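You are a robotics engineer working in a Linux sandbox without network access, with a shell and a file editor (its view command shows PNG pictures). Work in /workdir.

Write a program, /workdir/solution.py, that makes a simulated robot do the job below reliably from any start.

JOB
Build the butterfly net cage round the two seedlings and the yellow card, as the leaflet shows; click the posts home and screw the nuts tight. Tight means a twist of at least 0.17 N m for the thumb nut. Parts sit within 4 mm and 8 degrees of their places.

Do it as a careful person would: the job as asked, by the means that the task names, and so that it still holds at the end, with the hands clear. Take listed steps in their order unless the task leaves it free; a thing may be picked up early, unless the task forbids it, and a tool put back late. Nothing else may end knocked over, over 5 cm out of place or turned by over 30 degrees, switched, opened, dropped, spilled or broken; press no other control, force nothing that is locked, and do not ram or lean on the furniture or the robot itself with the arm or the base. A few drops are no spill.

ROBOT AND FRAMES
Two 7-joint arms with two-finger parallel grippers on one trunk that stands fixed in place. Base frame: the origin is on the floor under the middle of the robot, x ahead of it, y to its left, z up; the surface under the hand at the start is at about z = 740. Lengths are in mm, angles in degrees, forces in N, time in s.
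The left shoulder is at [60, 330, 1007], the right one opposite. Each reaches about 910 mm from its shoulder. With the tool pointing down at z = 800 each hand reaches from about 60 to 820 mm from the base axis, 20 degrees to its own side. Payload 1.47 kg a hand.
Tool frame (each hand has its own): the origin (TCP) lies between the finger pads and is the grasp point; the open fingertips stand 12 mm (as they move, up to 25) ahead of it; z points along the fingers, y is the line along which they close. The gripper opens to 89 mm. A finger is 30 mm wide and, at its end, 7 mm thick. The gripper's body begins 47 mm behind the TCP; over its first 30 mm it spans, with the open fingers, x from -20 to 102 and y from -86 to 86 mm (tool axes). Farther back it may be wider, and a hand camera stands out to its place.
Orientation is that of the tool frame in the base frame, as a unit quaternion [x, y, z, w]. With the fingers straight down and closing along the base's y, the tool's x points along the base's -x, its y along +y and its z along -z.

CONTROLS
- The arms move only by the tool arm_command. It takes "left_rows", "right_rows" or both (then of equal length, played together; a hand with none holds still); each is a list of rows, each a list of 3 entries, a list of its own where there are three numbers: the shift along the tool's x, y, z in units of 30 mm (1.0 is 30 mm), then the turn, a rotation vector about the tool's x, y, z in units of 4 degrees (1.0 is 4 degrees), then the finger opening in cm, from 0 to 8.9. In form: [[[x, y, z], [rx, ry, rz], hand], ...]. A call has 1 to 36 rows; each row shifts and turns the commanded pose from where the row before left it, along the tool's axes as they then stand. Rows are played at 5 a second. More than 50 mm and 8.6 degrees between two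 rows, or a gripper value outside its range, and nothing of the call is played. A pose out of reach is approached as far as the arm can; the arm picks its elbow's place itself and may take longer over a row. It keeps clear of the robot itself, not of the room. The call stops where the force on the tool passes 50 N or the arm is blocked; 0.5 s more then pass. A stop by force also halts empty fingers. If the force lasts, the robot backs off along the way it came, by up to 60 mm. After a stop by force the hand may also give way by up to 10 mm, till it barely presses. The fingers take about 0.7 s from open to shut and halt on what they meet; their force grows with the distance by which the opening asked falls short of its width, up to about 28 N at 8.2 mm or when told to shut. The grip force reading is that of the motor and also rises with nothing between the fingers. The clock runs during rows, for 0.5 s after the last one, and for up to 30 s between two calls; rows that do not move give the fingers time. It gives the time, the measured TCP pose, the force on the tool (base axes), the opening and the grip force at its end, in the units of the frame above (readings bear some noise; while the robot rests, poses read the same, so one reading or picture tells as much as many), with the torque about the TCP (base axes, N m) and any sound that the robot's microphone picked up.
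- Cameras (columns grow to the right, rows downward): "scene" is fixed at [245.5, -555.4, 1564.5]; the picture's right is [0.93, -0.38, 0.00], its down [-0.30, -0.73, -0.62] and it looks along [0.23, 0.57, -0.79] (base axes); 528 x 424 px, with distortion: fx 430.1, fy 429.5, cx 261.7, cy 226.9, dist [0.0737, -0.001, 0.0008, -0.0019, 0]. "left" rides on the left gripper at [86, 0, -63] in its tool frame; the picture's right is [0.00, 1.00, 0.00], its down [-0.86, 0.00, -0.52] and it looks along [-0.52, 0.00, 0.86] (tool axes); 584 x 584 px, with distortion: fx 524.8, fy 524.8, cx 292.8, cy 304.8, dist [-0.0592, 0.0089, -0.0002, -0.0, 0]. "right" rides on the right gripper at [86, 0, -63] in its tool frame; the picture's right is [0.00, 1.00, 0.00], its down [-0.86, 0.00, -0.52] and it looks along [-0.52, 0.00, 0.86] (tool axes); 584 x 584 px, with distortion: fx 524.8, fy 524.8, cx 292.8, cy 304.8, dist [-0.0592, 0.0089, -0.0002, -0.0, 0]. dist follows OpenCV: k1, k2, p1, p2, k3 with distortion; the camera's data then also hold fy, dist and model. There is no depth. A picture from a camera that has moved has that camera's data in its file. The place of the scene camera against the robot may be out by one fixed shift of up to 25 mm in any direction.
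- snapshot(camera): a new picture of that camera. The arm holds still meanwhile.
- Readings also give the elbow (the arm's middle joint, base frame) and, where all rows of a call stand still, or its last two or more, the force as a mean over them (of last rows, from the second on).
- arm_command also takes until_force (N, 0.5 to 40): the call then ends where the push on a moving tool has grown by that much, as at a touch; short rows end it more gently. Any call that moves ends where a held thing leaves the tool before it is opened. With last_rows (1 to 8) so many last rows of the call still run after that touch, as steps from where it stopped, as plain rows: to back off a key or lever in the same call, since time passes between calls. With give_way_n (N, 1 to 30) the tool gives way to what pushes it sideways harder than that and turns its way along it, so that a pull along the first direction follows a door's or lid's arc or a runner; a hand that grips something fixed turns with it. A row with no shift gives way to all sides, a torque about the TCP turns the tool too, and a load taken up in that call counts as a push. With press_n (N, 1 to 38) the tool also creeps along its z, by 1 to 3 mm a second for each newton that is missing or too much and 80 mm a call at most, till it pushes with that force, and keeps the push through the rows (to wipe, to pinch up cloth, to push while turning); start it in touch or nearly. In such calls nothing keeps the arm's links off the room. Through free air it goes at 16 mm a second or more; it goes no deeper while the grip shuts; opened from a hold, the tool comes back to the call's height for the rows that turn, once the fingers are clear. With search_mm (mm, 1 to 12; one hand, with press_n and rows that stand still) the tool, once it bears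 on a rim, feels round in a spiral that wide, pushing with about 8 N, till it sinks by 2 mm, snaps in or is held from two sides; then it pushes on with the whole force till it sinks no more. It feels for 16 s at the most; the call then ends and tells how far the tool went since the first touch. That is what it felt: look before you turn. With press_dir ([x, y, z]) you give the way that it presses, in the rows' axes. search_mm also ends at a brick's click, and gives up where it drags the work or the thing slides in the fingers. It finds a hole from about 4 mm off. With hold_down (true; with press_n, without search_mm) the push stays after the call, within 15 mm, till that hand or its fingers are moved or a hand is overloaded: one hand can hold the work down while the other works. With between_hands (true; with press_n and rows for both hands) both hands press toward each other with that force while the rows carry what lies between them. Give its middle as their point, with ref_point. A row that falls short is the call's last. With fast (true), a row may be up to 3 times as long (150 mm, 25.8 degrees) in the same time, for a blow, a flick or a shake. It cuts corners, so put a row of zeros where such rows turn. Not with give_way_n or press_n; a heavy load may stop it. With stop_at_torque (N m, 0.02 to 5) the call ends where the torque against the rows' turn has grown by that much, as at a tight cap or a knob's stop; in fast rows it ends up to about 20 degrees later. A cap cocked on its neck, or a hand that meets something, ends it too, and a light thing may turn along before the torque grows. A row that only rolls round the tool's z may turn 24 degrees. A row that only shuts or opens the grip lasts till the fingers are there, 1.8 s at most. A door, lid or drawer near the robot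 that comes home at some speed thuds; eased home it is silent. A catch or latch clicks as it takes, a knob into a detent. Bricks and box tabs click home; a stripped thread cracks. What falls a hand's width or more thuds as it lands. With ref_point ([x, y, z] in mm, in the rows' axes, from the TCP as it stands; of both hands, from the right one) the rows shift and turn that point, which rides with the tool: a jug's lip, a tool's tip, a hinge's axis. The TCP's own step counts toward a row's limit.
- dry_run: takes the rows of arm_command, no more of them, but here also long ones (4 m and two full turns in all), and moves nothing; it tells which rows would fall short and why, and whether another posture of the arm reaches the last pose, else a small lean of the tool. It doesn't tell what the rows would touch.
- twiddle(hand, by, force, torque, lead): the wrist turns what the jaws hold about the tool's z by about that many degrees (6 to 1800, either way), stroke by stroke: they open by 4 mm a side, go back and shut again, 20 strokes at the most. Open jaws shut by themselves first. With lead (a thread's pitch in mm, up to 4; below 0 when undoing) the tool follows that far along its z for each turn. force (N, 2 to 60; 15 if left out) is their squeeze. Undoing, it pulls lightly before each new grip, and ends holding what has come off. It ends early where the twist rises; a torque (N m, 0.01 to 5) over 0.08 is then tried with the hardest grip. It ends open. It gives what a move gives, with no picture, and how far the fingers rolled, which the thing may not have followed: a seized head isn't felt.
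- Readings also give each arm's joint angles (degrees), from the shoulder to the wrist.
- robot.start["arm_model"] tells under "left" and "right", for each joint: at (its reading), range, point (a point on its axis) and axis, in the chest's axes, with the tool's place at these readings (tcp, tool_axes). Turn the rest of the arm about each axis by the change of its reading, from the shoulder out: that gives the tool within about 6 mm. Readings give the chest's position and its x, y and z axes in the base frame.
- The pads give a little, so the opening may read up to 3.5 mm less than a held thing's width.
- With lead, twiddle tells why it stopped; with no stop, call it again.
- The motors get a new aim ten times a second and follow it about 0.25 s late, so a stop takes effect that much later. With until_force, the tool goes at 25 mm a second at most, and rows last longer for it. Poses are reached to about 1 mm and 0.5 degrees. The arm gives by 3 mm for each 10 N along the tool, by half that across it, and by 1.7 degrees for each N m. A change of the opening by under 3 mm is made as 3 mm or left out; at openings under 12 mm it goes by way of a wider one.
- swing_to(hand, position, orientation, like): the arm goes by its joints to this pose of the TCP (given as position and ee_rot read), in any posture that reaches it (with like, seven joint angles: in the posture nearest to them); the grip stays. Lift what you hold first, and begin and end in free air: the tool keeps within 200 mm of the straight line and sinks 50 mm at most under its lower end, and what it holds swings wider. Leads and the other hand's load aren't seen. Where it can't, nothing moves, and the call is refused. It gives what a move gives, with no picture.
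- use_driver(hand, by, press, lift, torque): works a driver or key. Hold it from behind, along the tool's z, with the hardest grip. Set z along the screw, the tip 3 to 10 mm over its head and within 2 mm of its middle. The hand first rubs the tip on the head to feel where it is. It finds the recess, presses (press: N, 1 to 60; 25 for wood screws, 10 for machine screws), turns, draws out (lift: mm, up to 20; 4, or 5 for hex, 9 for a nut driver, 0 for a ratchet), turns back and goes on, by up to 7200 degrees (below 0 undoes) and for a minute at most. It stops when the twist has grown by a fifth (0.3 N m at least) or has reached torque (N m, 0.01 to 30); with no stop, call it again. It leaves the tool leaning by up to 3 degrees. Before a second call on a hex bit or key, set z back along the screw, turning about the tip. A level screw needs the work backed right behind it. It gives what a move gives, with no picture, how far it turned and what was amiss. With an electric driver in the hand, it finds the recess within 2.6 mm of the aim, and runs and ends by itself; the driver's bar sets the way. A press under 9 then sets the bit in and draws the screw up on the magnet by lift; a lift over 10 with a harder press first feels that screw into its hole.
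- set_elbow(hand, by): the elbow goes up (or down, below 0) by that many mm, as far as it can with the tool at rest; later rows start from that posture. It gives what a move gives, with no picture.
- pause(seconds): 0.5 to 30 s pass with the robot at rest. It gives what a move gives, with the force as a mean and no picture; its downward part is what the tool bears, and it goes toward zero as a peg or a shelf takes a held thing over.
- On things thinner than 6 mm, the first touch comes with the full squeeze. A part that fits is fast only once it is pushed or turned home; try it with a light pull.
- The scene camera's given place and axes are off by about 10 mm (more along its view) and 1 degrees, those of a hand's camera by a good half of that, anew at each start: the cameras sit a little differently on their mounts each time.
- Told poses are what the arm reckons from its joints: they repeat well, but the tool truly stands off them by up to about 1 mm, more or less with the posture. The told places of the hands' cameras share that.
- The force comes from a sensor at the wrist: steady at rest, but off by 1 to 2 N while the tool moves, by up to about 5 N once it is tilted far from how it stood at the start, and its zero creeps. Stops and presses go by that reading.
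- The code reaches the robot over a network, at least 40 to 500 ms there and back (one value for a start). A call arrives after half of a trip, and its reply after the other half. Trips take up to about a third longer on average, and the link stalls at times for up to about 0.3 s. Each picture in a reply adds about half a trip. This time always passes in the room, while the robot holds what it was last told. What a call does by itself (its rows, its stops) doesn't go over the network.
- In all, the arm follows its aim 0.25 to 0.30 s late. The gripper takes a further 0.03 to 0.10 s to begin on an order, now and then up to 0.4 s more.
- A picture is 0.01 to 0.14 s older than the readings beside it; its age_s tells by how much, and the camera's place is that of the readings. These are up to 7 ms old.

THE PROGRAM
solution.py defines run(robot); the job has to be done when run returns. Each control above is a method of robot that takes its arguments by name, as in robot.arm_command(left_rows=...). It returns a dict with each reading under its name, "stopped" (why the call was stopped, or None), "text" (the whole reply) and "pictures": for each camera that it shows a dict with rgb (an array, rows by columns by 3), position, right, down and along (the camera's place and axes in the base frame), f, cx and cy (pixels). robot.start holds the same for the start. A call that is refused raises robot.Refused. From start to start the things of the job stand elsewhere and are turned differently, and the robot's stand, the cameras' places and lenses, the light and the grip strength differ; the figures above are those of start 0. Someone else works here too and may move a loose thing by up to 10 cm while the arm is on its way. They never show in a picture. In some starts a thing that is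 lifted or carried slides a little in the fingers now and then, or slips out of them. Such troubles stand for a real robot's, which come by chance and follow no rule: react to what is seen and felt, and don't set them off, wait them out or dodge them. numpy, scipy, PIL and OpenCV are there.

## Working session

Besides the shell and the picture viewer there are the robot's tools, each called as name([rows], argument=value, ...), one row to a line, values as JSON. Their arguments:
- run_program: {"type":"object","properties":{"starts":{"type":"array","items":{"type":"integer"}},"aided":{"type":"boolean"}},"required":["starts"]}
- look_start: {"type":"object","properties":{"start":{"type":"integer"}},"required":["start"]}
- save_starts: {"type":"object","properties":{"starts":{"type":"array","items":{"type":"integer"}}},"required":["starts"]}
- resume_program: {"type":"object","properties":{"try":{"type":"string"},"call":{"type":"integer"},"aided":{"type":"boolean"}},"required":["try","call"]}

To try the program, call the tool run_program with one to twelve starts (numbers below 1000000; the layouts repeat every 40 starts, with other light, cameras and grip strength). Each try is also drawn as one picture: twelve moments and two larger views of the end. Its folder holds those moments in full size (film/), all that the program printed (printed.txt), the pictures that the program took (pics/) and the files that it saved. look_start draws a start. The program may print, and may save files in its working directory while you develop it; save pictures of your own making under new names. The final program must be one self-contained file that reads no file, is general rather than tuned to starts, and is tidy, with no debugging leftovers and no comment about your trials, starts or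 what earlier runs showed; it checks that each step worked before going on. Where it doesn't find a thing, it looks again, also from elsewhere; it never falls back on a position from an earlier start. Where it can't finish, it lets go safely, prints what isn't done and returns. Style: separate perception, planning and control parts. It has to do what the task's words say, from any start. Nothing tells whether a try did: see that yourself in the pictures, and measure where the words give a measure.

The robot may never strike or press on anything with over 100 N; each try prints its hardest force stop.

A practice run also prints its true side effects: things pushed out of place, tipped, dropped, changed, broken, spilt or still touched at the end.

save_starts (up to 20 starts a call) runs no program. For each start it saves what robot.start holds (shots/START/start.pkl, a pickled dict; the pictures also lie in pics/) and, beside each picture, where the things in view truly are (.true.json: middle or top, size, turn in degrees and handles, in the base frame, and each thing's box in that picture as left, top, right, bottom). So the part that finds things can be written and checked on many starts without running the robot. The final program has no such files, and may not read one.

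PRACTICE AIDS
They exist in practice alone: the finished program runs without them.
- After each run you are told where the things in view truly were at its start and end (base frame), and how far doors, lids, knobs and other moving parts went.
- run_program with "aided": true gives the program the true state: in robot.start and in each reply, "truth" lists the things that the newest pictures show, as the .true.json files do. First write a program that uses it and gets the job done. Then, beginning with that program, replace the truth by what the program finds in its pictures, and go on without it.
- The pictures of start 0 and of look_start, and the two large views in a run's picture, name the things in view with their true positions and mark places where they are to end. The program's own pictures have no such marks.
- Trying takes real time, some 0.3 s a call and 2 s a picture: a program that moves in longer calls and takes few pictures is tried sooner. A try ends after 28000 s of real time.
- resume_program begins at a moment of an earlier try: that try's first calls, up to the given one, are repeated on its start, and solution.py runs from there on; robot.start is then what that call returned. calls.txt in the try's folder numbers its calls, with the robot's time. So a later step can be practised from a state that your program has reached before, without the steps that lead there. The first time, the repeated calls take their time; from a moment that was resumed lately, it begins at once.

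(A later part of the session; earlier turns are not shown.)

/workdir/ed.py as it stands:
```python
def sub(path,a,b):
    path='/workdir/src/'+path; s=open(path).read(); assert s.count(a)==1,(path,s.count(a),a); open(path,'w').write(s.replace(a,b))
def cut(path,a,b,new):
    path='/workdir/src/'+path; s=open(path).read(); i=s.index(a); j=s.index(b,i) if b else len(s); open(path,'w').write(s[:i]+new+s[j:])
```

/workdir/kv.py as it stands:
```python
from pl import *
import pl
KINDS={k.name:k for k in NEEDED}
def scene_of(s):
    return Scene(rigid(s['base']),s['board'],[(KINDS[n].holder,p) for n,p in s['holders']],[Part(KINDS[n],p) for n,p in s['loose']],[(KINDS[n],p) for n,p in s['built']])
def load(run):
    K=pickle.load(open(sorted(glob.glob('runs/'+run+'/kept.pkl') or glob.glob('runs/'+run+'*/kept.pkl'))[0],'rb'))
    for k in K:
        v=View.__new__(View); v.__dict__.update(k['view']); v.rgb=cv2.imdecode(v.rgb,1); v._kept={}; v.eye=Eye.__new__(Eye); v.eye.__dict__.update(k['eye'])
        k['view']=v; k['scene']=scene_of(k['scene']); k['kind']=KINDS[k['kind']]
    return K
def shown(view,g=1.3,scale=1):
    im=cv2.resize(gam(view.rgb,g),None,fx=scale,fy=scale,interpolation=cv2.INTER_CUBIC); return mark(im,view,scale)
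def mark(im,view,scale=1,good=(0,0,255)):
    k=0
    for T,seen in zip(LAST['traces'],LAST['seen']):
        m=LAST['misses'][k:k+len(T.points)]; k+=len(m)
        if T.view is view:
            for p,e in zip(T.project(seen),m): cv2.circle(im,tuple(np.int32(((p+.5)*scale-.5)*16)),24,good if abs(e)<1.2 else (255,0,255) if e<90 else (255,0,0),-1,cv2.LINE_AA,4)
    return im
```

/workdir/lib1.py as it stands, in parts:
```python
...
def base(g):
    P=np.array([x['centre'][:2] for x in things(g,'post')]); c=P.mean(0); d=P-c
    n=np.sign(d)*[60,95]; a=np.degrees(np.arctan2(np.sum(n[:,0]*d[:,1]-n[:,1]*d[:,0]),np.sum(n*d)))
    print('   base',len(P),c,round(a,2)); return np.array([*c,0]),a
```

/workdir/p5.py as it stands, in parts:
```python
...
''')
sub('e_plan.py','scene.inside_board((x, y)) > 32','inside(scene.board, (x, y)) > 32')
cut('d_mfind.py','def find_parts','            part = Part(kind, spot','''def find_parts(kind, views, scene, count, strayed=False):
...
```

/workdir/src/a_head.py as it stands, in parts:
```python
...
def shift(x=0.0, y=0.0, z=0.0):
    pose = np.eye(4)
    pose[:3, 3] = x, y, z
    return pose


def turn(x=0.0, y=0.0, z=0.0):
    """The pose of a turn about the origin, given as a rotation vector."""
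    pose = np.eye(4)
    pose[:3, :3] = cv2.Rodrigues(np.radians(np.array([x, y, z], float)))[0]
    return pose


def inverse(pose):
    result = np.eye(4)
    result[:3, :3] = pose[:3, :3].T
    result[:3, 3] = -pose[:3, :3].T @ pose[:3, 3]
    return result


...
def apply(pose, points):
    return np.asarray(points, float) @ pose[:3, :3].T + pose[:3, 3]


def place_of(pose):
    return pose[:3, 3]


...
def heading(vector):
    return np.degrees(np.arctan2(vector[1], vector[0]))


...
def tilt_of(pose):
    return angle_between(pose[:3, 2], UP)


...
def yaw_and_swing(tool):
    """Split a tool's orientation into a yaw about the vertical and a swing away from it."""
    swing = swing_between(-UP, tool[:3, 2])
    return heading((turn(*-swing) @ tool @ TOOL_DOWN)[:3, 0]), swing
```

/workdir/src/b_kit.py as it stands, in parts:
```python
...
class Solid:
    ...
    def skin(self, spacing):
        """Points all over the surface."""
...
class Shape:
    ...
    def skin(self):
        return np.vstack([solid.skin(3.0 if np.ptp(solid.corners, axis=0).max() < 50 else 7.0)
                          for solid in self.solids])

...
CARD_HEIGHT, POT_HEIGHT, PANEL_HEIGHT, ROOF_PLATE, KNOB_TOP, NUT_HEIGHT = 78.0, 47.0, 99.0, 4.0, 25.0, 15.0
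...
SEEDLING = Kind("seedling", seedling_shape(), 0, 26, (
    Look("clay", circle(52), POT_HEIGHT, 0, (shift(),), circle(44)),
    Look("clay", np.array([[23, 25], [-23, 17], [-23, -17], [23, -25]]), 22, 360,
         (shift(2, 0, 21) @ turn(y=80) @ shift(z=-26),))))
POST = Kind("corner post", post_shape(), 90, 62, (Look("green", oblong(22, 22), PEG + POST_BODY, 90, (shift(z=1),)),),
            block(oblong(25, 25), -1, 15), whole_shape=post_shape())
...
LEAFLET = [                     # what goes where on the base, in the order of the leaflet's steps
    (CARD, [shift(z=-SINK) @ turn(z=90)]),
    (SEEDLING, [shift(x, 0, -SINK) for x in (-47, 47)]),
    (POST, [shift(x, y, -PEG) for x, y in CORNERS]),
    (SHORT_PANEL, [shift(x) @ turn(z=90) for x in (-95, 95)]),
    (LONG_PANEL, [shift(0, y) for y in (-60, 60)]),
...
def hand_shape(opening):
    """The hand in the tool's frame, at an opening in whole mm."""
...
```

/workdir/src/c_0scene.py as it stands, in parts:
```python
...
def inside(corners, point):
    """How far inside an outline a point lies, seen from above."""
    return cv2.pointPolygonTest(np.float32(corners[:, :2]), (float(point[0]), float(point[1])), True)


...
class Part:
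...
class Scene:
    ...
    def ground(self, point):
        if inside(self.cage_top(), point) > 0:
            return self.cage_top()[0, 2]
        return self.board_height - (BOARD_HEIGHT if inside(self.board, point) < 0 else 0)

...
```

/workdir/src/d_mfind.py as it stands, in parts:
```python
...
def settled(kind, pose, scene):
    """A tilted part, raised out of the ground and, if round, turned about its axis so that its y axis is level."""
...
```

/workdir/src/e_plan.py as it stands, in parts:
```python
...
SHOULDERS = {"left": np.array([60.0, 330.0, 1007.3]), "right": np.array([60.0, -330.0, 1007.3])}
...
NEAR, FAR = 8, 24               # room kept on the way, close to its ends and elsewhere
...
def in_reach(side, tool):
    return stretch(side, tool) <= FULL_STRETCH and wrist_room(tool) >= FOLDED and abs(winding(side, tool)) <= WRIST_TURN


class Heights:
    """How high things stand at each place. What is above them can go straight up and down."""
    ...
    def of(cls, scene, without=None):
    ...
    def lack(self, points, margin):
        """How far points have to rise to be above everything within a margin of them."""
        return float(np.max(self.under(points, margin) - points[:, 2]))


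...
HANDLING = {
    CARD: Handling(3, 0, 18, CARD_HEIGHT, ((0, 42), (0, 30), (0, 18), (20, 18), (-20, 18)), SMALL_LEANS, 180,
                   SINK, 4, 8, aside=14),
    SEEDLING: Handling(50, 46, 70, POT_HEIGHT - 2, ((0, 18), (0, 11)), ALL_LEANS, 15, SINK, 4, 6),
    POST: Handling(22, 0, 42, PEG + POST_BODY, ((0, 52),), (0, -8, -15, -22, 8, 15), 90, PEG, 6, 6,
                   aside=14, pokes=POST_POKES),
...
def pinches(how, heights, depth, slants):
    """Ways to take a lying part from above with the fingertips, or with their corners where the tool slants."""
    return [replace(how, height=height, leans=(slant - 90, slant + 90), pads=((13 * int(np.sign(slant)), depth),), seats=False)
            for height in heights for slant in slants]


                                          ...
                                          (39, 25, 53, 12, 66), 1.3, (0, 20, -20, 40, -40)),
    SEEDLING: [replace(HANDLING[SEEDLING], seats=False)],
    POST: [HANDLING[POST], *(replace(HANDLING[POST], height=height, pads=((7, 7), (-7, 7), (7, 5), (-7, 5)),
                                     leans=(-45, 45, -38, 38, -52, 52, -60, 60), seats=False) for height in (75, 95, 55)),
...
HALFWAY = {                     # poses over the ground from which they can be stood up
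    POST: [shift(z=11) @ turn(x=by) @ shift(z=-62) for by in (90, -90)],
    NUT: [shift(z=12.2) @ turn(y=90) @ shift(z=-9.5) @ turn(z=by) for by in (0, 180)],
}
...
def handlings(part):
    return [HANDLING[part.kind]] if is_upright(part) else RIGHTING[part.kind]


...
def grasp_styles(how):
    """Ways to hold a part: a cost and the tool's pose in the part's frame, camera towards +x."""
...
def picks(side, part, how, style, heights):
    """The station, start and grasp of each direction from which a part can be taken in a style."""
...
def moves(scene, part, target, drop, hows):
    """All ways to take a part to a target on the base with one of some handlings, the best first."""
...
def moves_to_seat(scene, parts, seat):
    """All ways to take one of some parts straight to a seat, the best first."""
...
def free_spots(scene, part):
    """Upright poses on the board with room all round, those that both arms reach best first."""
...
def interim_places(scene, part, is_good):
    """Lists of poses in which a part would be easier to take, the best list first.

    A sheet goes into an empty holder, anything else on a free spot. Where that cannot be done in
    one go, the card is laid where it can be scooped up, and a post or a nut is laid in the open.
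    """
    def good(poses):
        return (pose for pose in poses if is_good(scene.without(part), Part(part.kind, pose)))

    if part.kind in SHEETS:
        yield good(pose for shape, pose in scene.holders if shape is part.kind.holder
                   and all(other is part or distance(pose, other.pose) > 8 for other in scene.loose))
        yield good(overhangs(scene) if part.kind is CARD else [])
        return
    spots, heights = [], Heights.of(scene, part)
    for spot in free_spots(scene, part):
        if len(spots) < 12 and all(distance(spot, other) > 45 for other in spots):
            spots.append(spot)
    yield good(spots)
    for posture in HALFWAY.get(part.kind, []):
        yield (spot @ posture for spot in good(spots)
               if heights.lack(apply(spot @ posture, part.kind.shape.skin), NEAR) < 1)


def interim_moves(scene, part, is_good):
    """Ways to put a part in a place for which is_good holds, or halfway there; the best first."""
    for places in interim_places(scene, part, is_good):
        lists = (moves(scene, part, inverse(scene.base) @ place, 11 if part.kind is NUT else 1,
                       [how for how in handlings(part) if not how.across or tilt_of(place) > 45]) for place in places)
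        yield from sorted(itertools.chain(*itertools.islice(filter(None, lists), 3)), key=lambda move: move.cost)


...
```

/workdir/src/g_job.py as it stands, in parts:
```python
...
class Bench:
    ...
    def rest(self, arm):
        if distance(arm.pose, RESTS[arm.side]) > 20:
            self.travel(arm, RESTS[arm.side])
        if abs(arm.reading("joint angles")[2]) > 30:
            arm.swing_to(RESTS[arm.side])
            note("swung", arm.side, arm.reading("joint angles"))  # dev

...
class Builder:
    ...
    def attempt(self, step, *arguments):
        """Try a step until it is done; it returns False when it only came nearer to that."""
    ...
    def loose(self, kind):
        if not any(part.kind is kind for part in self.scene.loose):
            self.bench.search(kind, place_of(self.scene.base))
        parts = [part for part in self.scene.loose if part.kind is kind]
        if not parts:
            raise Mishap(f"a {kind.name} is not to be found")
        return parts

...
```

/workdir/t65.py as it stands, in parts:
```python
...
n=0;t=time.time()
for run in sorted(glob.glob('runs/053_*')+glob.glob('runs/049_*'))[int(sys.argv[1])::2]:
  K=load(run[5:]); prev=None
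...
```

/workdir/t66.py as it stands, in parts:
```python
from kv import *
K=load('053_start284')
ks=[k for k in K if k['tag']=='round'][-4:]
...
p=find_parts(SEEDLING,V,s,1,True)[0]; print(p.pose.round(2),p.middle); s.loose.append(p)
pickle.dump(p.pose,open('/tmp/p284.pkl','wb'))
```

View /workdir/v/m.png

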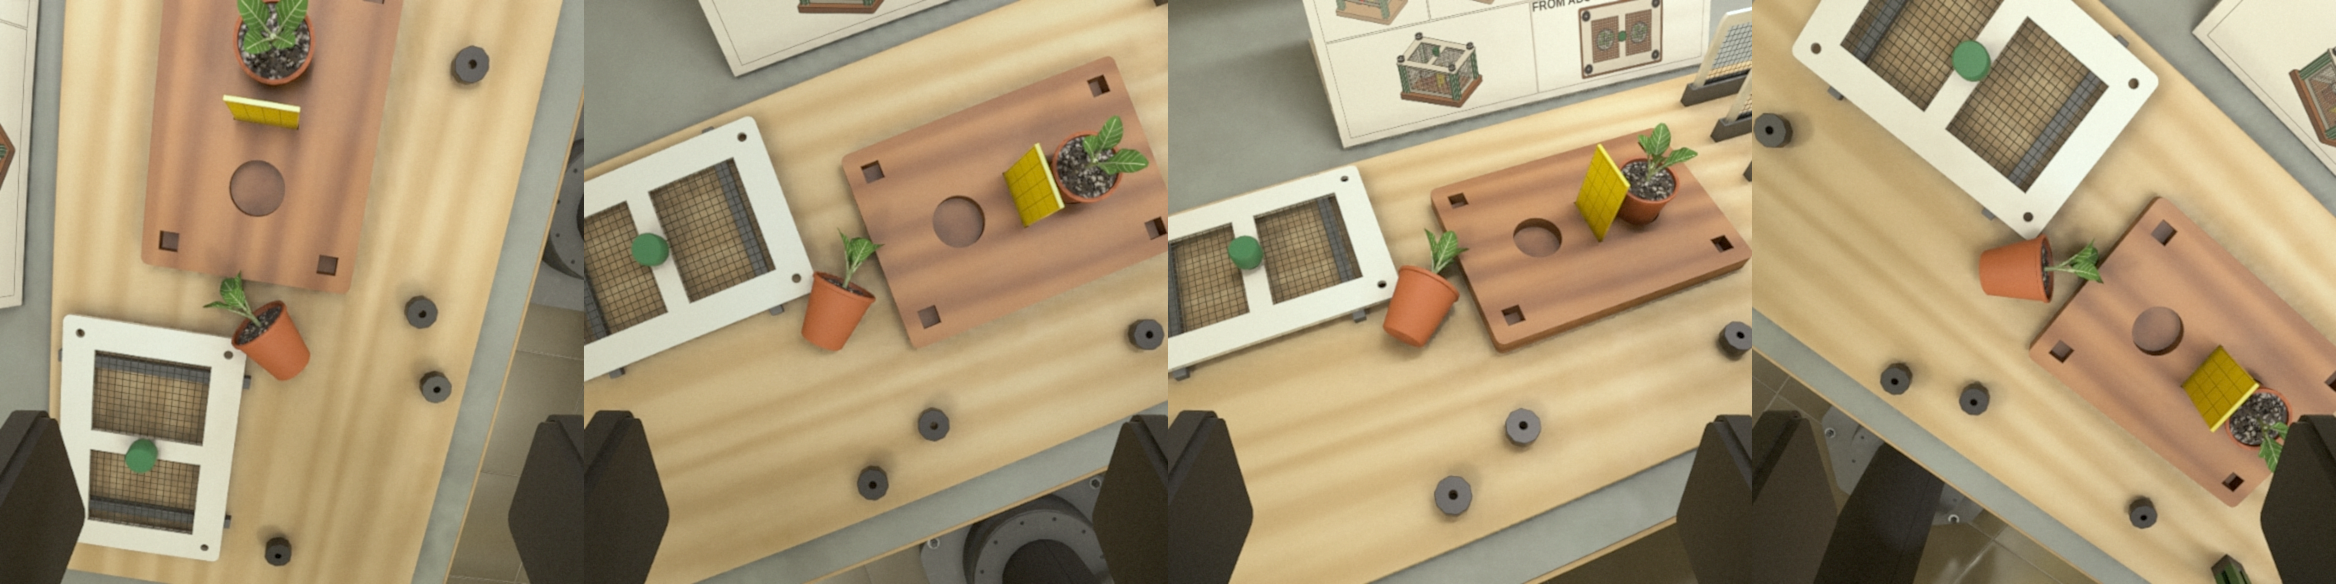

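```bash
cd /workdir && cat > t67.py <<'E'
from kv import *
import time
rng=np.random.default_rng(int(sys.argv[1]))
def plan(s,p,seat):
    good=lambda sc,pt: moves_to_seat(sc,[pt],seat)
    m=next(interim_moves(s,p,good),None)
    return m
def case(s,pose,seat):
    s=replace(s,loose=[q for q in s.loose]); p=Part(SEEDLING,pose); s.loose.append(p); t=time.time()
    out=[]
    for i in range(3):
        m=plan(s,p,seat)
        if m is None: out.append('NONE'); break
        new=s.base@m.target; out.append('%s %.1f tilt%d lean%d'%(m.side,m.cost,tilt_of(new),np.linalg.norm(yaw_and_swing(m.pick)[1])))
        if tilt_of(new)<8: break
        s.loose.remove(p); p=Part(SEEDLING,settled(SEEDLING,new,s)); s.loose.append(p)
    print(apply(pose,[0,0,26]).round(),round(heading(pose[:3,2])),out,round(time.time()-t),flush=True)
seat=dict(LEAFLET)[SEEDLING][1]
if sys.argv[1]=='0':
    s=[k for k in load('053_start284') if k['tag']=='round'][-1]['scene']; case(s,pickle.load(open('/tmp/p284.pkl','rb')),seat)
for run in sorted(glob.glob('runs/053_*'))[int(sys.argv[1])::2]:
    ks=[k for k in load(run[5:]) if k['tag']=='hover' and k['kind'] is SEEDLING]
    k=ks[-1]; s=k['scene']; H=Heights.of(s); n=0
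    while n<3:
        xy=place_of(s.base)[:2]+rng.uniform([-170,-120],[80,350]); g=s.ground(xy)
        pose=shift(*xy,g)@turn(z=rng.uniform(0,360))@SEEDLING.looks[1].poses[0]
        pts=apply(pose,np.vstack([so.skin(4) for so in SEEDLING.shape.solids[:2]]))
        if H.lack(pts,0)>1.5 or inside(s.board,xy)<10: continue
        n+=1; case(s,settled(SEEDLING,pose,s),k['target'])
E
(python3 t67.py 0 > o1.txt & python3 t67.py 1 > o2.txt; wait); cat o1.txt o2.txt
```

```text
[635. 140. 773.] -45 ['NONE'] 14
[450. 341. 771.] -31 ['NONE'] 15
[658. -26. 789.] -97 ['NONE'] 16
[474. 273. 771.] -127 ['right 1.1 tilt0 lean65'] 11
[549. 140. 790.] -1 ['left 10.1 tilt0 lean27'] 10
[566. 144. 789.] 49 ['left 2.0 tilt0 lean20'] 10
[516. 377. 772.] -24 ['left 2.7 tilt0 lean20'] 10
[583. 281. 772.] 116 ['left 1.2 tilt0 lean57'] 9
[715. 116. 790.] -136 ['NONE'] 19
[516. 400. 772.] -77 ['left 3.1 tilt0 lean35'] 9
[554. 423. 771.] 21 ['left 1.6 tilt0 lean28'] 7
[595. 105. 788.] 33 ['NONE'] 20
[541. 455. 771.] 131 ['left 0.9 tilt0 lean65'] 8
[522. 155. 772.] -26 ['left 1.6 tilt0 lean28'] 9
[602. 309. 772.] 180 ['left 0.6 tilt0 lean65'] 9
[602. 151. 772.] -2 ['left 2.3 tilt0 lean20'] 8
[579. -42. 789.] 152 ['NONE'] 21
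[549.   2. 790.] -162 ['NONE'] 20
[349. 164. 771.] -166 ['right 0.8 tilt0 lean65'] 11
[576. 382. 772.] 109 ['left 1.4 tilt0 lean57'] 9
[606.  74. 788.] 145 ['left 0.4 tilt0 lean72'] 10
[545. 131. 772.] -90 ['right 7.8 tilt0 lean42'] 8
[621. -86. 789.] -136 ['right 3.7 tilt0 lean27'] 11
[530. 245. 773.] -114 ['right 1.0 tilt0 lean58'] 8
[691. -50. 790.] -71 ['right 2.9 tilt0 lean20'] 7
[541. -53. 772.] -52 ['NONE'] 17
[547. 209. 772.] -70 ['right 1.8 tilt0 lean41'] 8
[731. -19. 789.] 174 ['NONE'] 17
[714. 107. 789.] -148 ['NONE'] 19
[499. 225. 770.] -29 ['left 2.4 tilt0 lean27'] 8
[553. 273. 772.] 76 ['left 3.2 tilt0 lean58'] 9
```

```bash
cd /workdir && python3 - <<'E'
from ed import *
sub('e_plan.py','''    SEEDLING: [replace(HANDLING[SEEDLING], seats=False)],
''','''    SEEDLING: [replace(HANDLING[SEEDLING], seats=False),
               *(how for depth in (7, 3) for how in pinches(replace(HANDLING[SEEDLING], step=360), [POT_HEIGHT - 2], depth, (0, -20, 20)))],
''')
sub('e_plan.py','''    POST: [shift(z=11) @ turn(x=by)''','''    SEEDLING: [turn(z=yaw) @ SEEDLING.looks[1].poses[0] for yaw in (120, -120, 180)],
    POST: [shift(z=11) @ turn(x=by)''')
E
(python3 t67.py 0 > o1.txt & python3 t67.py 1 > o2.txt; wait); cat o1.txt o2.txt
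```

```text
[635. 140. 773.] -45 ['left 4.0 tilt0 lean10'] 7
[450. 341. 771.] -31 ['left 4.1 tilt0 lean10'] 9
[658. -26. 789.] -97 ['NONE'] 60
[474. 273. 771.] -127 ['right 1.1 tilt0 lean65'] 10
[549. 140. 790.] -1 ['left 5.6 tilt0 lean10'] 9
[566. 144. 789.] 49 ['left 2.0 tilt0 lean20'] 9
[516. 377. 772.] -24 ['left 2.7 tilt0 lean20'] 9
[583. 281. 772.] 116 ['left 1.2 tilt0 lean57'] 8
[715. 116. 790.] -136 ['NONE'] 71
[516. 400. 772.] -77 ['left 3.1 tilt0 lean35'] 8
[554. 423. 771.] 21 ['left 1.6 tilt0 lean28'] 7
[595. 105. 788.] 33 ['NONE'] 71
[541. 455. 771.] 131 ['left 0.9 tilt0 lean65'] 7
[522. 155. 772.] -26 ['left 1.6 tilt0 lean28'] 8
[602. 309. 772.] 180 ['left 0.6 tilt0 lean65'] 8
[602. 151. 772.] -2 ['left 2.3 tilt0 lean20'] 8
[579. -42. 789.] 152 ['NONE'] 78
[549.   2. 790.] -162 ['NONE'] 77
[349. 164. 771.] -166 ['right 0.8 tilt0 lean65'] 11
[576. 382. 772.] 109 ['left 1.4 tilt0 lean57'] 8
[606.  74. 788.] 145 ['left 0.4 tilt0 lean72'] 10
[545. 131. 772.] -90 ['left 4.2 tilt0 lean10'] 7
[621. -86. 789.] -136 ['right 3.7 tilt0 lean27'] 7
[530. 245. 773.] -114 ['right 1.0 tilt0 lean58'] 8
[691. -50. 790.] -71 ['right 2.9 tilt0 lean20'] 7
[541. -53. 772.] -52 ['NONE'] 63
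[547. 209. 772.] -70 ['right 1.8 tilt0 lean41'] 8
[731. -19. 789.] 174 ['NONE'] 63
[714. 107. 789.] -148 ['NONE'] 68
[499. 225. 770.] -29 ['left 2.4 tilt0 lean27'] 7
[553. 273. 772.] 76 ['left 3.2 tilt0 lean58'] 8
```

```bash
cd /workdir && cat > t68.py <<'E'
from kv import *
src=open('t67.py').read()
exec(src[:src.index('def case')])
from collections import Counter
def case(s,pose,seat):
    s=replace(s,loose=[q for q in s.loose]); p=Part(SEEDLING,pose); s.loose.append(p); H=Heights.of(s,p)
    c=Counter()
    for i,how in enumerate(handlings(p)):
        for side in SHOULDERS:
            for _,st in grasp_styles(how):
                for f,start,g in picks(side,p,how,st,H): c[i,side[0]]+=1
    h=handlings(p)[1]; tool=pose@grasp_styles(h)[1][1]
    print(apply(pose,[0,0,26]).round(),round(heading(pose[:3,2])),dict(c),len(free_spots(s,p)),place_of(s.base).round(), [round(H.lack(apply(pose@st,hand_shape(58).skin),0)) for _,st in grasp_styles(h)],[[sd[0] for sd in SHOULDERS if in_reach(sd,pose@st)] for _,st in grasp_styles(h)])
exec(src[src.index("seat=dict"):])
E
(python3 t68.py 0 > o1.txt & python3 t68.py 1 > o2.txt; wait); cat o1.txt o2.txt
```

```text
Traceback (most recent call last):
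  File "/workdir/t68.py", line 14, in <module>
    exec(src[src.index("seat=dict"):])
             ~~~~~~~~~^^^^^^^^^^^^^
ValueError: substring not found
Traceback (most recent call last):
  File "/workdir/t68.py", line 14, in <module>
    exec(src[src.index("seat=dict"):])
             ~~~~~~~~~^^^^^^^^^^^^^
ValueError: substring not found
```

```bash
cd /workdir && sed -i 's/\bsrc\b/S67/g' t68.py && (python3 t68.py 0 > o1.txt & python3 t68.py 1 > o2.txt; wait); cat o1.txt o2.txt | cut -c1-260
```

```text
[635. 140. 773.] -45 {(1, 'l'): 1, (2, 'l'): 1, (3, 'l'): 1, (4, 'l'): 1, (5, 'l'): 1, (6, 'l'): 1} 45 [664. -20. 768.] [-4, 231] [['l'], []]
[450. 341. 771.] -31 {(1, 'l'): 1, (2, 'l'): 1, (3, 'l'): 1, (4, 'l'): 1, (5, 'l'): 1, (6, 'l'): 1} 39 [614.  80. 768.] [-2, 229] [['l'], ['l']]
[658. -26. 789.] -97 {(1, 'l'): 1, (1, 'r'): 1, (2, 'l'): 1, (2, 'r'): 1, (4, 'l'): 1, (4, 'r'): 1, (5, 'l'): 1, (5, 'r'): 1} 39 [614.  80. 768.] [-17, 286] [['l'], []]
[474. 273. 771.] -127 {(0, 'l'): 14, (0, 'r'): 14, (1, 'l'): 1, (2, 'l'): 1, (2, 'r'): 1, (3, 'l'): 1, (4, 'l'): 1, (5, 'l'): 1, (5, 'r'): 1, (6, 'l'): 1} 39 [614.  80. 768.] [-17, 224] [[], []]
[549. 140. 790.] -1 {(0, 'l'): 3, (1, 'l'): 1, (1, 'r'): 1, (2, 'l'): 1, (2, 'r'): 1, (3, 'l'): 1, (4, 'l'): 1, (4, 'r'): 1, (5, 'l'): 1, (5, 'r'): 1, (6, 'l'): 1} 55 [563.  79. 768.] [-7, 213] [['l', 'r'], []]
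[566. 144. 789.] 49 {(0, 'l'): 7, (1, 'l'): 1, (1, 'r'): 1, (2, 'l'): 1, (2, 'r'): 1, (3, 'l'): 1, (4, 'l'): 1, (4, 'r'): 1, (5, 'l'): 1, (5, 'r'): 1, (6, 'l'): 1} 55 [563.  79. 768.] [-17, 214] [['l', 'r'], []]
[516. 377. 772.] -24 {(0, 'l'): 1, (1, 'l'): 1, (2, 'l'): 1, (3, 'l'): 1, (4, 'l'): 1, (5, 'l'): 1, (6, 'l'): 1} 55 [563.  79. 768.] [-9, 225] [['l'], []]
[583. 281. 772.] 116 {(0, 'l'): 14, (1, 'l'): 1, (2, 'l'): 1, (4, 'l'): 1, (5, 'l'): 1} 45 [664. 131. 769.] [-18, 213] [[], []]
[715. 116. 790.] -136 {} 45 [664. 131. 769.] [48, 279] [[], []]
[516. 400. 772.] -77 {(0, 'l'): 18, (1, 'l'): 2, (2, 'l'): 2, (3, 'l'): 2, (4, 'l'): 2, (5, 'l'): 2, (6, 'l'): 2} 45 [664. 131. 769.] [-18, 226] [['l'], ['l']]
[554. 423. 771.] 21 {(0, 'l'): 5, (1, 'l'): 1, (2, 'l'): 1, (3, 'l'): 1, (4, 'l'): 1, (5, 'l'): 1, (6, 'l'): 1} 67 [662. 130. 767.] [-18, 214] [['l'], []]
[595. 105. 788.] 33 {(1, 'l'): 1, (1, 'r'): 1, (2, 'l'): 1, (2, 'r'): 1, (4, 'l'): 1, (4, 'r'): 1, (5, 'l'): 1, (5, 'r'): 1} 67 [662. 130. 767.] [-16, 282] [['l', 'r'], []]
[541. 455. 771.] 131 {(0, 'l'): 14, (1, 'l'): 1, (2, 'l'): 1, (3, 'l'): 1, (4, 'l'): 1, (5, 'l'): 1, (6, 'l'): 1} 67 [662. 130. 767.] [-18, 213] [[], []]
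[522. 155. 772.] -26 {(0, 'l'): 4, (0, 'r'): 4, (1, 'l'): 1, (1, 'r'): 2, (2, 'l'): 1, (2, 'r'): 2, (3, 'l'): 1, (3, 'r'): 2, (4, 'l'): 1, (4, 'r'): 2, (5, 'l'): 1, (5, 'r'): 2, (6, 'l'): 1, (6, 'r'): 2} 67 [664. -20. 768.] [-18, 221] [['l', 'r'], []]
[602. 309. 772.] 180 {(0, 'l'): 14, (1, 'l'): 1, (2, 'l'): 1, (3, 'l'): 1, (4, 'l'): 1, (5, 'l'): 1, (6, 'l'): 1} 67 [664. -20. 768.] [-18, 213] [[], []]
[602. 151. 772.] -2 {(0, 'l'): 4, (1, 'l'): 1, (1, 'r'): 1, (2, 'l'): 1, (2, 'r'): 1, (3, 'l'): 1, (4, 'l'): 1, (4, 'r'): 1, (5, 'l'): 1, (5, 'r'): 1, (6, 'l'): 1} 67 [664. -20. 768.] [-18, 221] [['l', 'r'], []]
[579. -42. 789.] 152 {} 40 [514. -70. 768.] [36, 279] [[], []]
[549.   2. 790.] -162 {(1, 'l'): 1, (1, 'r'): 1, (2, 'l'): 1, (2, 'r'): 1, (3, 'l'): 1, (3, 'r'): 1, (4, 'l'): 1, (4, 'r'): 1, (5, 'l'): 1, (5, 'r'): 1, (6, 'l'): 1, (6, 'r'): 1} 40 [514. -70. 768.] [-18, 213] [[], []]
[349. 164. 771.] -166 {(0, 'l'): 14, (0, 'r'): 14, (1, 'l'): 1, (1, 'r'): 1, (2, 'l'): 1, (2, 'r'): 1, (3, 'l'): 1, (3, 'r'): 1, (4, 'l'): 1, (4, 'r'): 1, (5, 'l'): 1, (5, 'r'): 1, (6, 'l'): 1, (6, 'r'): 1} 40 [514. -70. 768.] [-17, 214] [[], []]
[576. 382. 772.] 109 {(0, 'l'): 19, (1, 'l'): 2, (2, 'l'): 2, (3, 'l'): 2, (4, 'l'): 2, (5, 'l'): 2, (6, 'l'): 2} 57 [664. 130. 767.] [-18, 220] [['l'], []]
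[606.  74. 788.] 145 {(0, 'l'): 16, (0, 'r'): 24, (1, 'r'): 1, (2, 'l'): 1, (2, 'r'): 1, (3, 'r'): 1, (4, 'l'): 1, (4, 'r'): 2, (5, 'l'): 1, (5, 'r'): 1, (6, 'r'): 1} 57 [664. 130. 767.] [-5, 214] [['r'], []]
[545. 131. 772.] -90 {(0, 'l'): 1, (0, 'r'): 4, (1, 'l'): 1, (1, 'r'): 1, (2, 'l'): 1, (2, 'r'): 1, (3, 'l'): 1, (4, 'l'): 1, (4, 'r'): 1, (5, 'l'): 1, (5, 'r'): 1, (6, 'l'): 1} 57 [664. 130. 767.] [-10, 231] [['l'], []]
[621. -86. 789.] -136 {(0, 'l'): 4, (0, 'r'): 4, (1, 'l'): 2, (1, 'r'): 1, (2, 'l'): 1, (2, 'r'): 1, (3, 'l'): 1, (4, 'l'): 2, (4, 'r'): 1, (5, 'l'): 1, (5, 'r'): 1} 37 [663. -19. 768.] [-16, 214] [['l'], []]
[530. 245. 773.] -114 {(0, 'l'): 19, (0, 'r'): 13, (1, 'l'): 2, (2, 'l'): 2, (2, 'r'): 1, (3, 'l'): 2, (4, 'l'): 2, (5, 'l'): 2, (5, 'r'): 1, (6, 'l'): 2} 37 [663. -19. 768.] [-18, 219] [['l'], ['l']]
[691. -50. 790.] -71 {(0, 'r'): 10, (1, 'r'): 2, (2, 'l'): 1, (2, 'r'): 2, (3, 'r'): 1, (4, 'r'): 2, (5, 'l'): 1, (5, 'r'): 2, (6, 'r'): 1} 37 [663. -19. 768.] [-18, 213] [['l', 'r'], []]
[541. -53. 772.] -52 {(1, 'l'): 1, (1, 'r'): 2, (2, 'l'): 1, (2, 'r'): 2, (3, 'r'): 1, (4, 'l'): 1, (4, 'r'): 2, (5, 'l'): 1, (5, 'r'): 2, (6, 'r'): 1} 49 [662.  30. 768.] [-1, 319] [['l', 'r'], []]
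[547. 209. 772.] -70 {(0, 'l'): 4, (0, 'r'): 8, (1, 'l'): 1, (2, 'l'): 1, (2, 'r'): 1, (3, 'l'): 1, (4, 'l'): 1, (5, 'l'): 1, (5, 'r'): 1, (6, 'l'): 1} 49 [662.  30. 768.] [-18, 223] [['l'], []]
[731. -19. 789.] 174 {(2, 'l'): 1, (2, 'r'): 1, (5, 'l'): 1, (5, 'r'): 1} 49 [662.  30. 768.] [-17, 274] [[], []]
[714. 107. 789.] -148 {(2, 'l'): 1, (5, 'l'): 1} 42 [662.  30. 768.] [-15, 289] [[], []]
[499. 225. 770.] -29 {(0, 'l'): 2, (1, 'l'): 1, (1, 'r'): 2, (2, 'l'): 1, (2, 'r'): 1, (3, 'l'): 1, (3, 'r'): 1, (4, 'l'): 1, (4, 'r'): 2, (5, 'l'): 1, (5, 'r'): 1, (6, 'l'): 1, (6, 'r'): 1} 42 [662.  30. 768.] [-3, 214] [['l', 'r'], []]
[553. 273. 772.] 76 {(0, 'l'): 17, (1, 'l'): 2, (2, 'l'): 2, (2, 'r'): 1, (3, 'l'): 2, (4, 'l'): 2, (5, 'l'): 2, (5, 'r'): 1, (6, 'l'): 2} 42 [662.  30. 768.] [-18, 228] [['l'], []]
```

```bash
cd /workdir && cat > t69.py <<'E'
from kv import *
k=[k for k in load('053_start260') if k['tag']=='hover' and k['kind'] is SEEDLING][-1]; s=k['scene']; seat=k['target']
pose=shift(658,-26,s.base[2,3])@turn(z=-97)@SEEDLING.looks[1].poses[0]; p=Part(SEEDLING,settled(SEEDLING,pose,s)); s.loose.append(p)
H=Heights.of(s,p)
for spot in free_spots(s,p)[:8]:
    print(place_of(spot),[round(H.lack(apply(spot@q,SEEDLING.shape.skin),NEAR),1) for q in HALFWAY[SEEDLING]], [len(moves(s,p,inverse(s.base)@spot@q,1,handlings(p)[1:])) for q in HALFWAY[SEEDLING]])
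E
python3 t69.py
```

```text
[454.    1.  749.7] [1.2, 1.2, 1.2] [0, 4, 0]
[454.   21.  749.7] [1.2, 1.2, 1.2] [0, 4, 0]
[454.   41.  749.7] [1.2, 1.2, 1.2] [0, 4, 0]
[454.   61.  749.7] [1.2, 1.2, 1.2] [0, 4, 0]
[454.   81.  749.7] [1.2, 1.2, 1.2] [0, 4, 0]
[454.  101.  749.7] [1.2, 1.2, 1.2] [0, 4, 0]
[454.  121.  749.7] [1.2, 1.2, 1.2] [0, 4, 0]
[454.  -19.  749.7] [1.2, 1.2, 1.2] [0, 2, 0]
```

```bash
cd /workdir && python3 - <<'E'
from ed import *
sub('e_plan.py','''[turn(z=yaw) @ SEEDLING.looks[1].poses[0] for yaw in (120, -120, 180)]''','''[shift(z=1) @ turn(z=yaw) @ SEEDLING.looks[1].poses[0] for yaw in (120, -120, 60, -60)]''')
sub('e_plan.py','''One go, the card''','''One go, the card''') if False else None
sub('e_plan.py','''and a post or a nut is laid in the open.''','''and other parts are laid in the open.''')
E
(python3 t67.py 0 > o1.txt & python3 t67.py 1 > o2.txt; wait); cat o1.txt o2.txt | grep -E "NONE|tilt80"
```

```text
[658. -26. 789.] -97 ['left 3.1 tilt80 lean10', 'left 1.0 tilt0 lean65'] 38
[715. 116. 790.] -136 ['NONE'] 87
[595. 105. 788.] 33 ['right 2.7 tilt80 lean10', 'left 0.8 tilt0 lean65'] 35
[579. -42. 789.] 152 ['NONE'] 96
[549.   2. 790.] -162 ['NONE'] 98
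[541. -53. 772.] -52 ['right 3.0 tilt80 lean10', 'left 0.8 tilt0 lean65'] 34
[731. -19. 789.] 174 ['NONE'] 79
[714. 107. 789.] -148 ['NONE'] 86
```

```bash
cd /workdir && python3 - <<'E'
from ed import *
sub('e_plan.py','''for yaw in (120, -120, 60, -60)]''','''for yaw in (120, -120, 180, 60)]''')
E
grep -n "SEEDLING" src/e_plan.py
cat > x_b4.py <<'E'
def body(bench, builder):
    free=[s for s in dict(LEAFLET)[SEEDLING] if not any(e[1] is s for e in bench.scene.built)]
    builder.attempt(builder.complete_seat, SEEDLING, free[0])
    for a in bench.arms.values(): bench.rest(a)
E
python3 mkres.py 053_start284 237 x_b4.py
```

```text
155:    SEEDLING: Handling(50, 46, 70, POT_HEIGHT - 2, ((0, 18), (0, 11)), ALL_LEANS, 15, SINK, 4, 6),
188:    SEEDLING: [replace(HANDLING[SEEDLING], seats=False),
189:               *(how for depth in (7, 3) for how in pinches(replace(HANDLING[SEEDLING], step=360), [POT_HEIGHT - 2], depth, (0, -20, 20)))],
199:    SEEDLING: [shift(z=1) @ turn(z=yaw) @ SEEDLING.looks[1].poses[0] for yaw in (120, -120, 180, 60)],
2575 lines
round 237 seedling
```

resume_program(try="053_start284", call=237)

```text
start 284: the program ran to its end; ended at 628 s after 147 calls; force stops 0; side effects: none; picture: runs/055_start284/film.png
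truly, at the start (base frame, mm): yellow pest card middle [639.0, -385.0, 789.0], turned -90.0 degrees; cauliflower seedling middle [589.0, 170.0, 794.0], turned -90.0 degrees; cauliflower seedling middle [494.0, 395.0, 794.0], turned -90.0 degrees; long net panel middle [779.0, -290.0, 799.0], turned -90.0 degrees; long net panel middle [724.0, -290.0, 799.0], turned -90.0 degrees; short net panel middle [669.0, -255.0, 799.0], turned -90.0 degrees; short net panel middle [614.0, -255.0, 799.0], turned -90.0 degrees; net roof middle [729.0, 255.0, 771.0], turned -90.0 degrees; corner post middle [529.0, -190.0, 814.0], turned -90.0 degrees; corner post middle [529.0, -255.0, 814.0], turned -90.0 degrees; corner post middle [529.0, -320.0, 814.0], turned -90.0 degrees; corner post middle [529.0, -385.0, 814.0], turned -90.0 degrees; thumb nut middle [528.0, -81.0, 757.0], turned -153.0 degrees; thumb nut middle [524.0, 102.0, 757.0], turned 86.0 degrees; thumb nut middle [498.0, 163.0, 757.0], turned -157.0 degrees; cage base middle [664.0, -20.0, 759.0], turned -90.0 degrees
truly, at the end (base frame, mm): yellow pest card middle [664.0, -23.0, 794.0], turned 0.0 degrees; cauliflower seedling middle [664.0, -67.0, 799.0], turned -150.0 degrees; cauliflower seedling middle [665.0, 27.0, 799.0], turned 22.0 degrees; long net panel middle [779.0, -290.0, 799.0], turned -90.0 degrees; long net panel middle [724.0, -290.0, 799.0], turned -90.0 degrees; short net panel middle [669.0, -255.0, 799.0], turned -90.0 degrees; short net panel middle [614.0, -255.0, 799.0], turned -90.0 degrees; net roof middle [729.0, 256.0, 771.0], turned -90.0 degrees; corner post middle [529.0, -190.0, 814.0], turned -90.0 degrees; corner post middle [529.0, -255.0, 814.0], turned -90.0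 degrees; corner post middle [529.0, -320.0, 814.0], turned -90.0 degrees; corner post middle [529.0, -385.0, 814.0], turned -90.0 degrees; thumb nut middle [524.0, 102.0, 757.0], turned 86.0 degrees; thumb nut middle [602.0, 346.0, 757.0], turned -60.0 degrees; thumb nut middle [498.0, 163.0, 757.0], turned -157.0 degrees
```

```bash
cd /workdir && grep -v "dry\|cage" runs/055_start284/log.txt | cut -c1-170; echo; for f in runs/053_*/log.txt; do echo $f; grep -E " tight |   open|tighten" $f | cut -d' ' -f3- | tr '\n' ';' | cut -c1-420; echo; done
```

```text
#22 t402 looked round [664.  -20.1 788.4] 4 None
#42 t434 looked round [ 730.1 -113.   788.4] 4 None
#44 t447 swung right [-18.6 -33.8  -1.2 117.1  -0.5  96.7   0.5]
#63 t474 UNWIND left [-115.  -43.  118.   64.   17.   67.   41.] 0
#65 t482 unwound [ 4.  5. 21. 89. -2. 86.  1.]
#68 t487 looked round [730.1  75.  788.4] 4 None
#68 t487 found seedling [635.2 140.9 772.7] 80
#69 t487 take seedling left 4.00 [641.5 134.7 794. ] 134.83 [ 7.4  7.3 -0. ] 45.00 7 0.00 50 0.00
#79 t515 examined twice seedling [0.93 0.85/97] [ 0.1 -0.6 -0.3] 80.05
#86 t529 gripped 49.20 [0.  0.1 0.3] [-0.3 -0.1  0.4] [  1.  50.  29.  76. -27.  70. -11.]
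#91 t536 held [0.67 0.58/23] [ 1.6  0.2 -0.5] [0.1 0.3 0. ] 49.20
#99 t548 lowered 0.40 [0.3 0.1 0.2] [1.2 0.2 0.4]
#103 t562 swung left [-25.2 -29.8  -2.5 114.4  -1.3  95.5  -7.6]
#104 t562 take seedling right 0.00 [582.8 160.5 800.4] -135.00 [ 5.7 -5.7  0. ]
#109 t572 examined seedling [0.77 0.61/28] [-0.2  2.3  0. ] [0. 0. 0.]
#125 t595 gripped 49.60 [-0.1 -0.2 -0.3] [-0.1 -0.4 -0.1] [ 30.  58.  23.  63. -23.  55.   9.]
#130 t601 held [0.78 0.65/28] [0.1 0.  0.4] [ 0.  -0.1  0. ] 49.60
#136 t612 lowered 0.57 [0.4 0.2 0.1] [ 0.  -0.2  0.6]
#144 t621 seated seedling [0.69 0.49/24] [ 0.  -0.1  1.6] [ 0.1  0.1 -0. ]

runs/053_start260/log.txt
tighten left 144 -126.64 [-0.  0.  0.];   open -2;tight True 0.23;tighten right 108 -90.95 [ 8.  -0.1  0. ];   open 0;tight True 0.26;tighten left 144 -127.13 [-0.  0.  0.];   open 0;tight True 0.26;tighten right 144 -73.45 [-0.  0.  0.];   open -1;tight True 0.26;

runs/053_start262/log.txt
tighten right 144 -89.78 [-0.  0.  0.];   open -1;tight True 0.24;tighten right 144 -71.71 [-0.  0.  0.];   open 0;tight True 0.28;tighten left 144 -161.83 [-0.  0.  0.];   open 0;tight True 0.23;tighten left 144 -145.10 [-0.  0.  0.];   open 1;tight True 0.25;

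runs/053_start267/log.txt
tighten left 144 -143.73 [ 0.  0. -0.];   open 0;tight True 0.25;tighten left 144 -125.32 [ 0.  0. -0.];   open -1;tight True 0.25;tighten right 144 -71.44 [ 0.  0. -0.];   open 1;tight True 0.28;tighten left 144 -125.23 [ 0.  0. -0.];   open 0;tight True 0.24;

runs/053_start281/log.txt
tighten left 144 -108.75 [-0. -0.  0.];   open 0;tight True 0.24;tighten left 108 -145.28 [ 12.5 -18.1   0. ];   open 0;tight True 0.24;tighten left 144 -111.04 [-0. -0.  0.];   open 1;tight True 0.24;tighten right 144 -75.48 [-0. -0.  0.];   open 0;tight True 0.24;

runs/053_start283/log.txt
tighten left 144 -108.64 [-0.  0.  0.];   open -1;tight True 0.24;tighten left 108 -145.41 [ 12.5 -18.1   0. ];   open -1;tight True 0.24;tighten left 144 -110.45 [-0.  0.  0.];   open 0;tight True 0.27;tighten right 144 -74.71 [-0.  0.  0.];   open 1;tight True 0.26;

runs/053_start284/log.txt

runs/053_start285/log.txt
tighten left 144 -108.58 [-0.  0.  0.];   open 0;tight True 0.26;tighten left 108 -144.87 [ 12.7 -18.    0. ];   open 2;tight True 0.27;tighten left 144 -109.84 [-0.  0.  0.];   open 0;tight True 0.25;tighten left 144 -131.60 [-0.  0.  0.];   open 1;tight True 0.29;

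runs/053_start290/log.txt
tighten left 108 -145.47 [ 4.5 -6.6  0. ];   open -1;tight True 0.29;tighten right 108 -111.05 [14.  -5.4  0. ];   open 0;tight True 0.29;tighten left 144 -129.87 [-0.  0.  0.];   open -1;tight True 0.23;tighten left 144 -147.91 [-0.  0.  0.];   open -1;tight True 0.24;

runs/053_start291/log.txt

runs/053_start299/log.txt
tighten left 108 -145.15 [ 4.6 -6.6  0. ];   open 1;tight True 0.27;tighten right 108 -109.96 [20.7 -7.5  0. ];   open 1;tight True 0.27;tighten left 144 -128.57 [-0. -0.  0.];   open 2;tight True 0.24;tighten left 144 -146.46 [-0. -0.  0.];   open 0;tight True 0.26;
```

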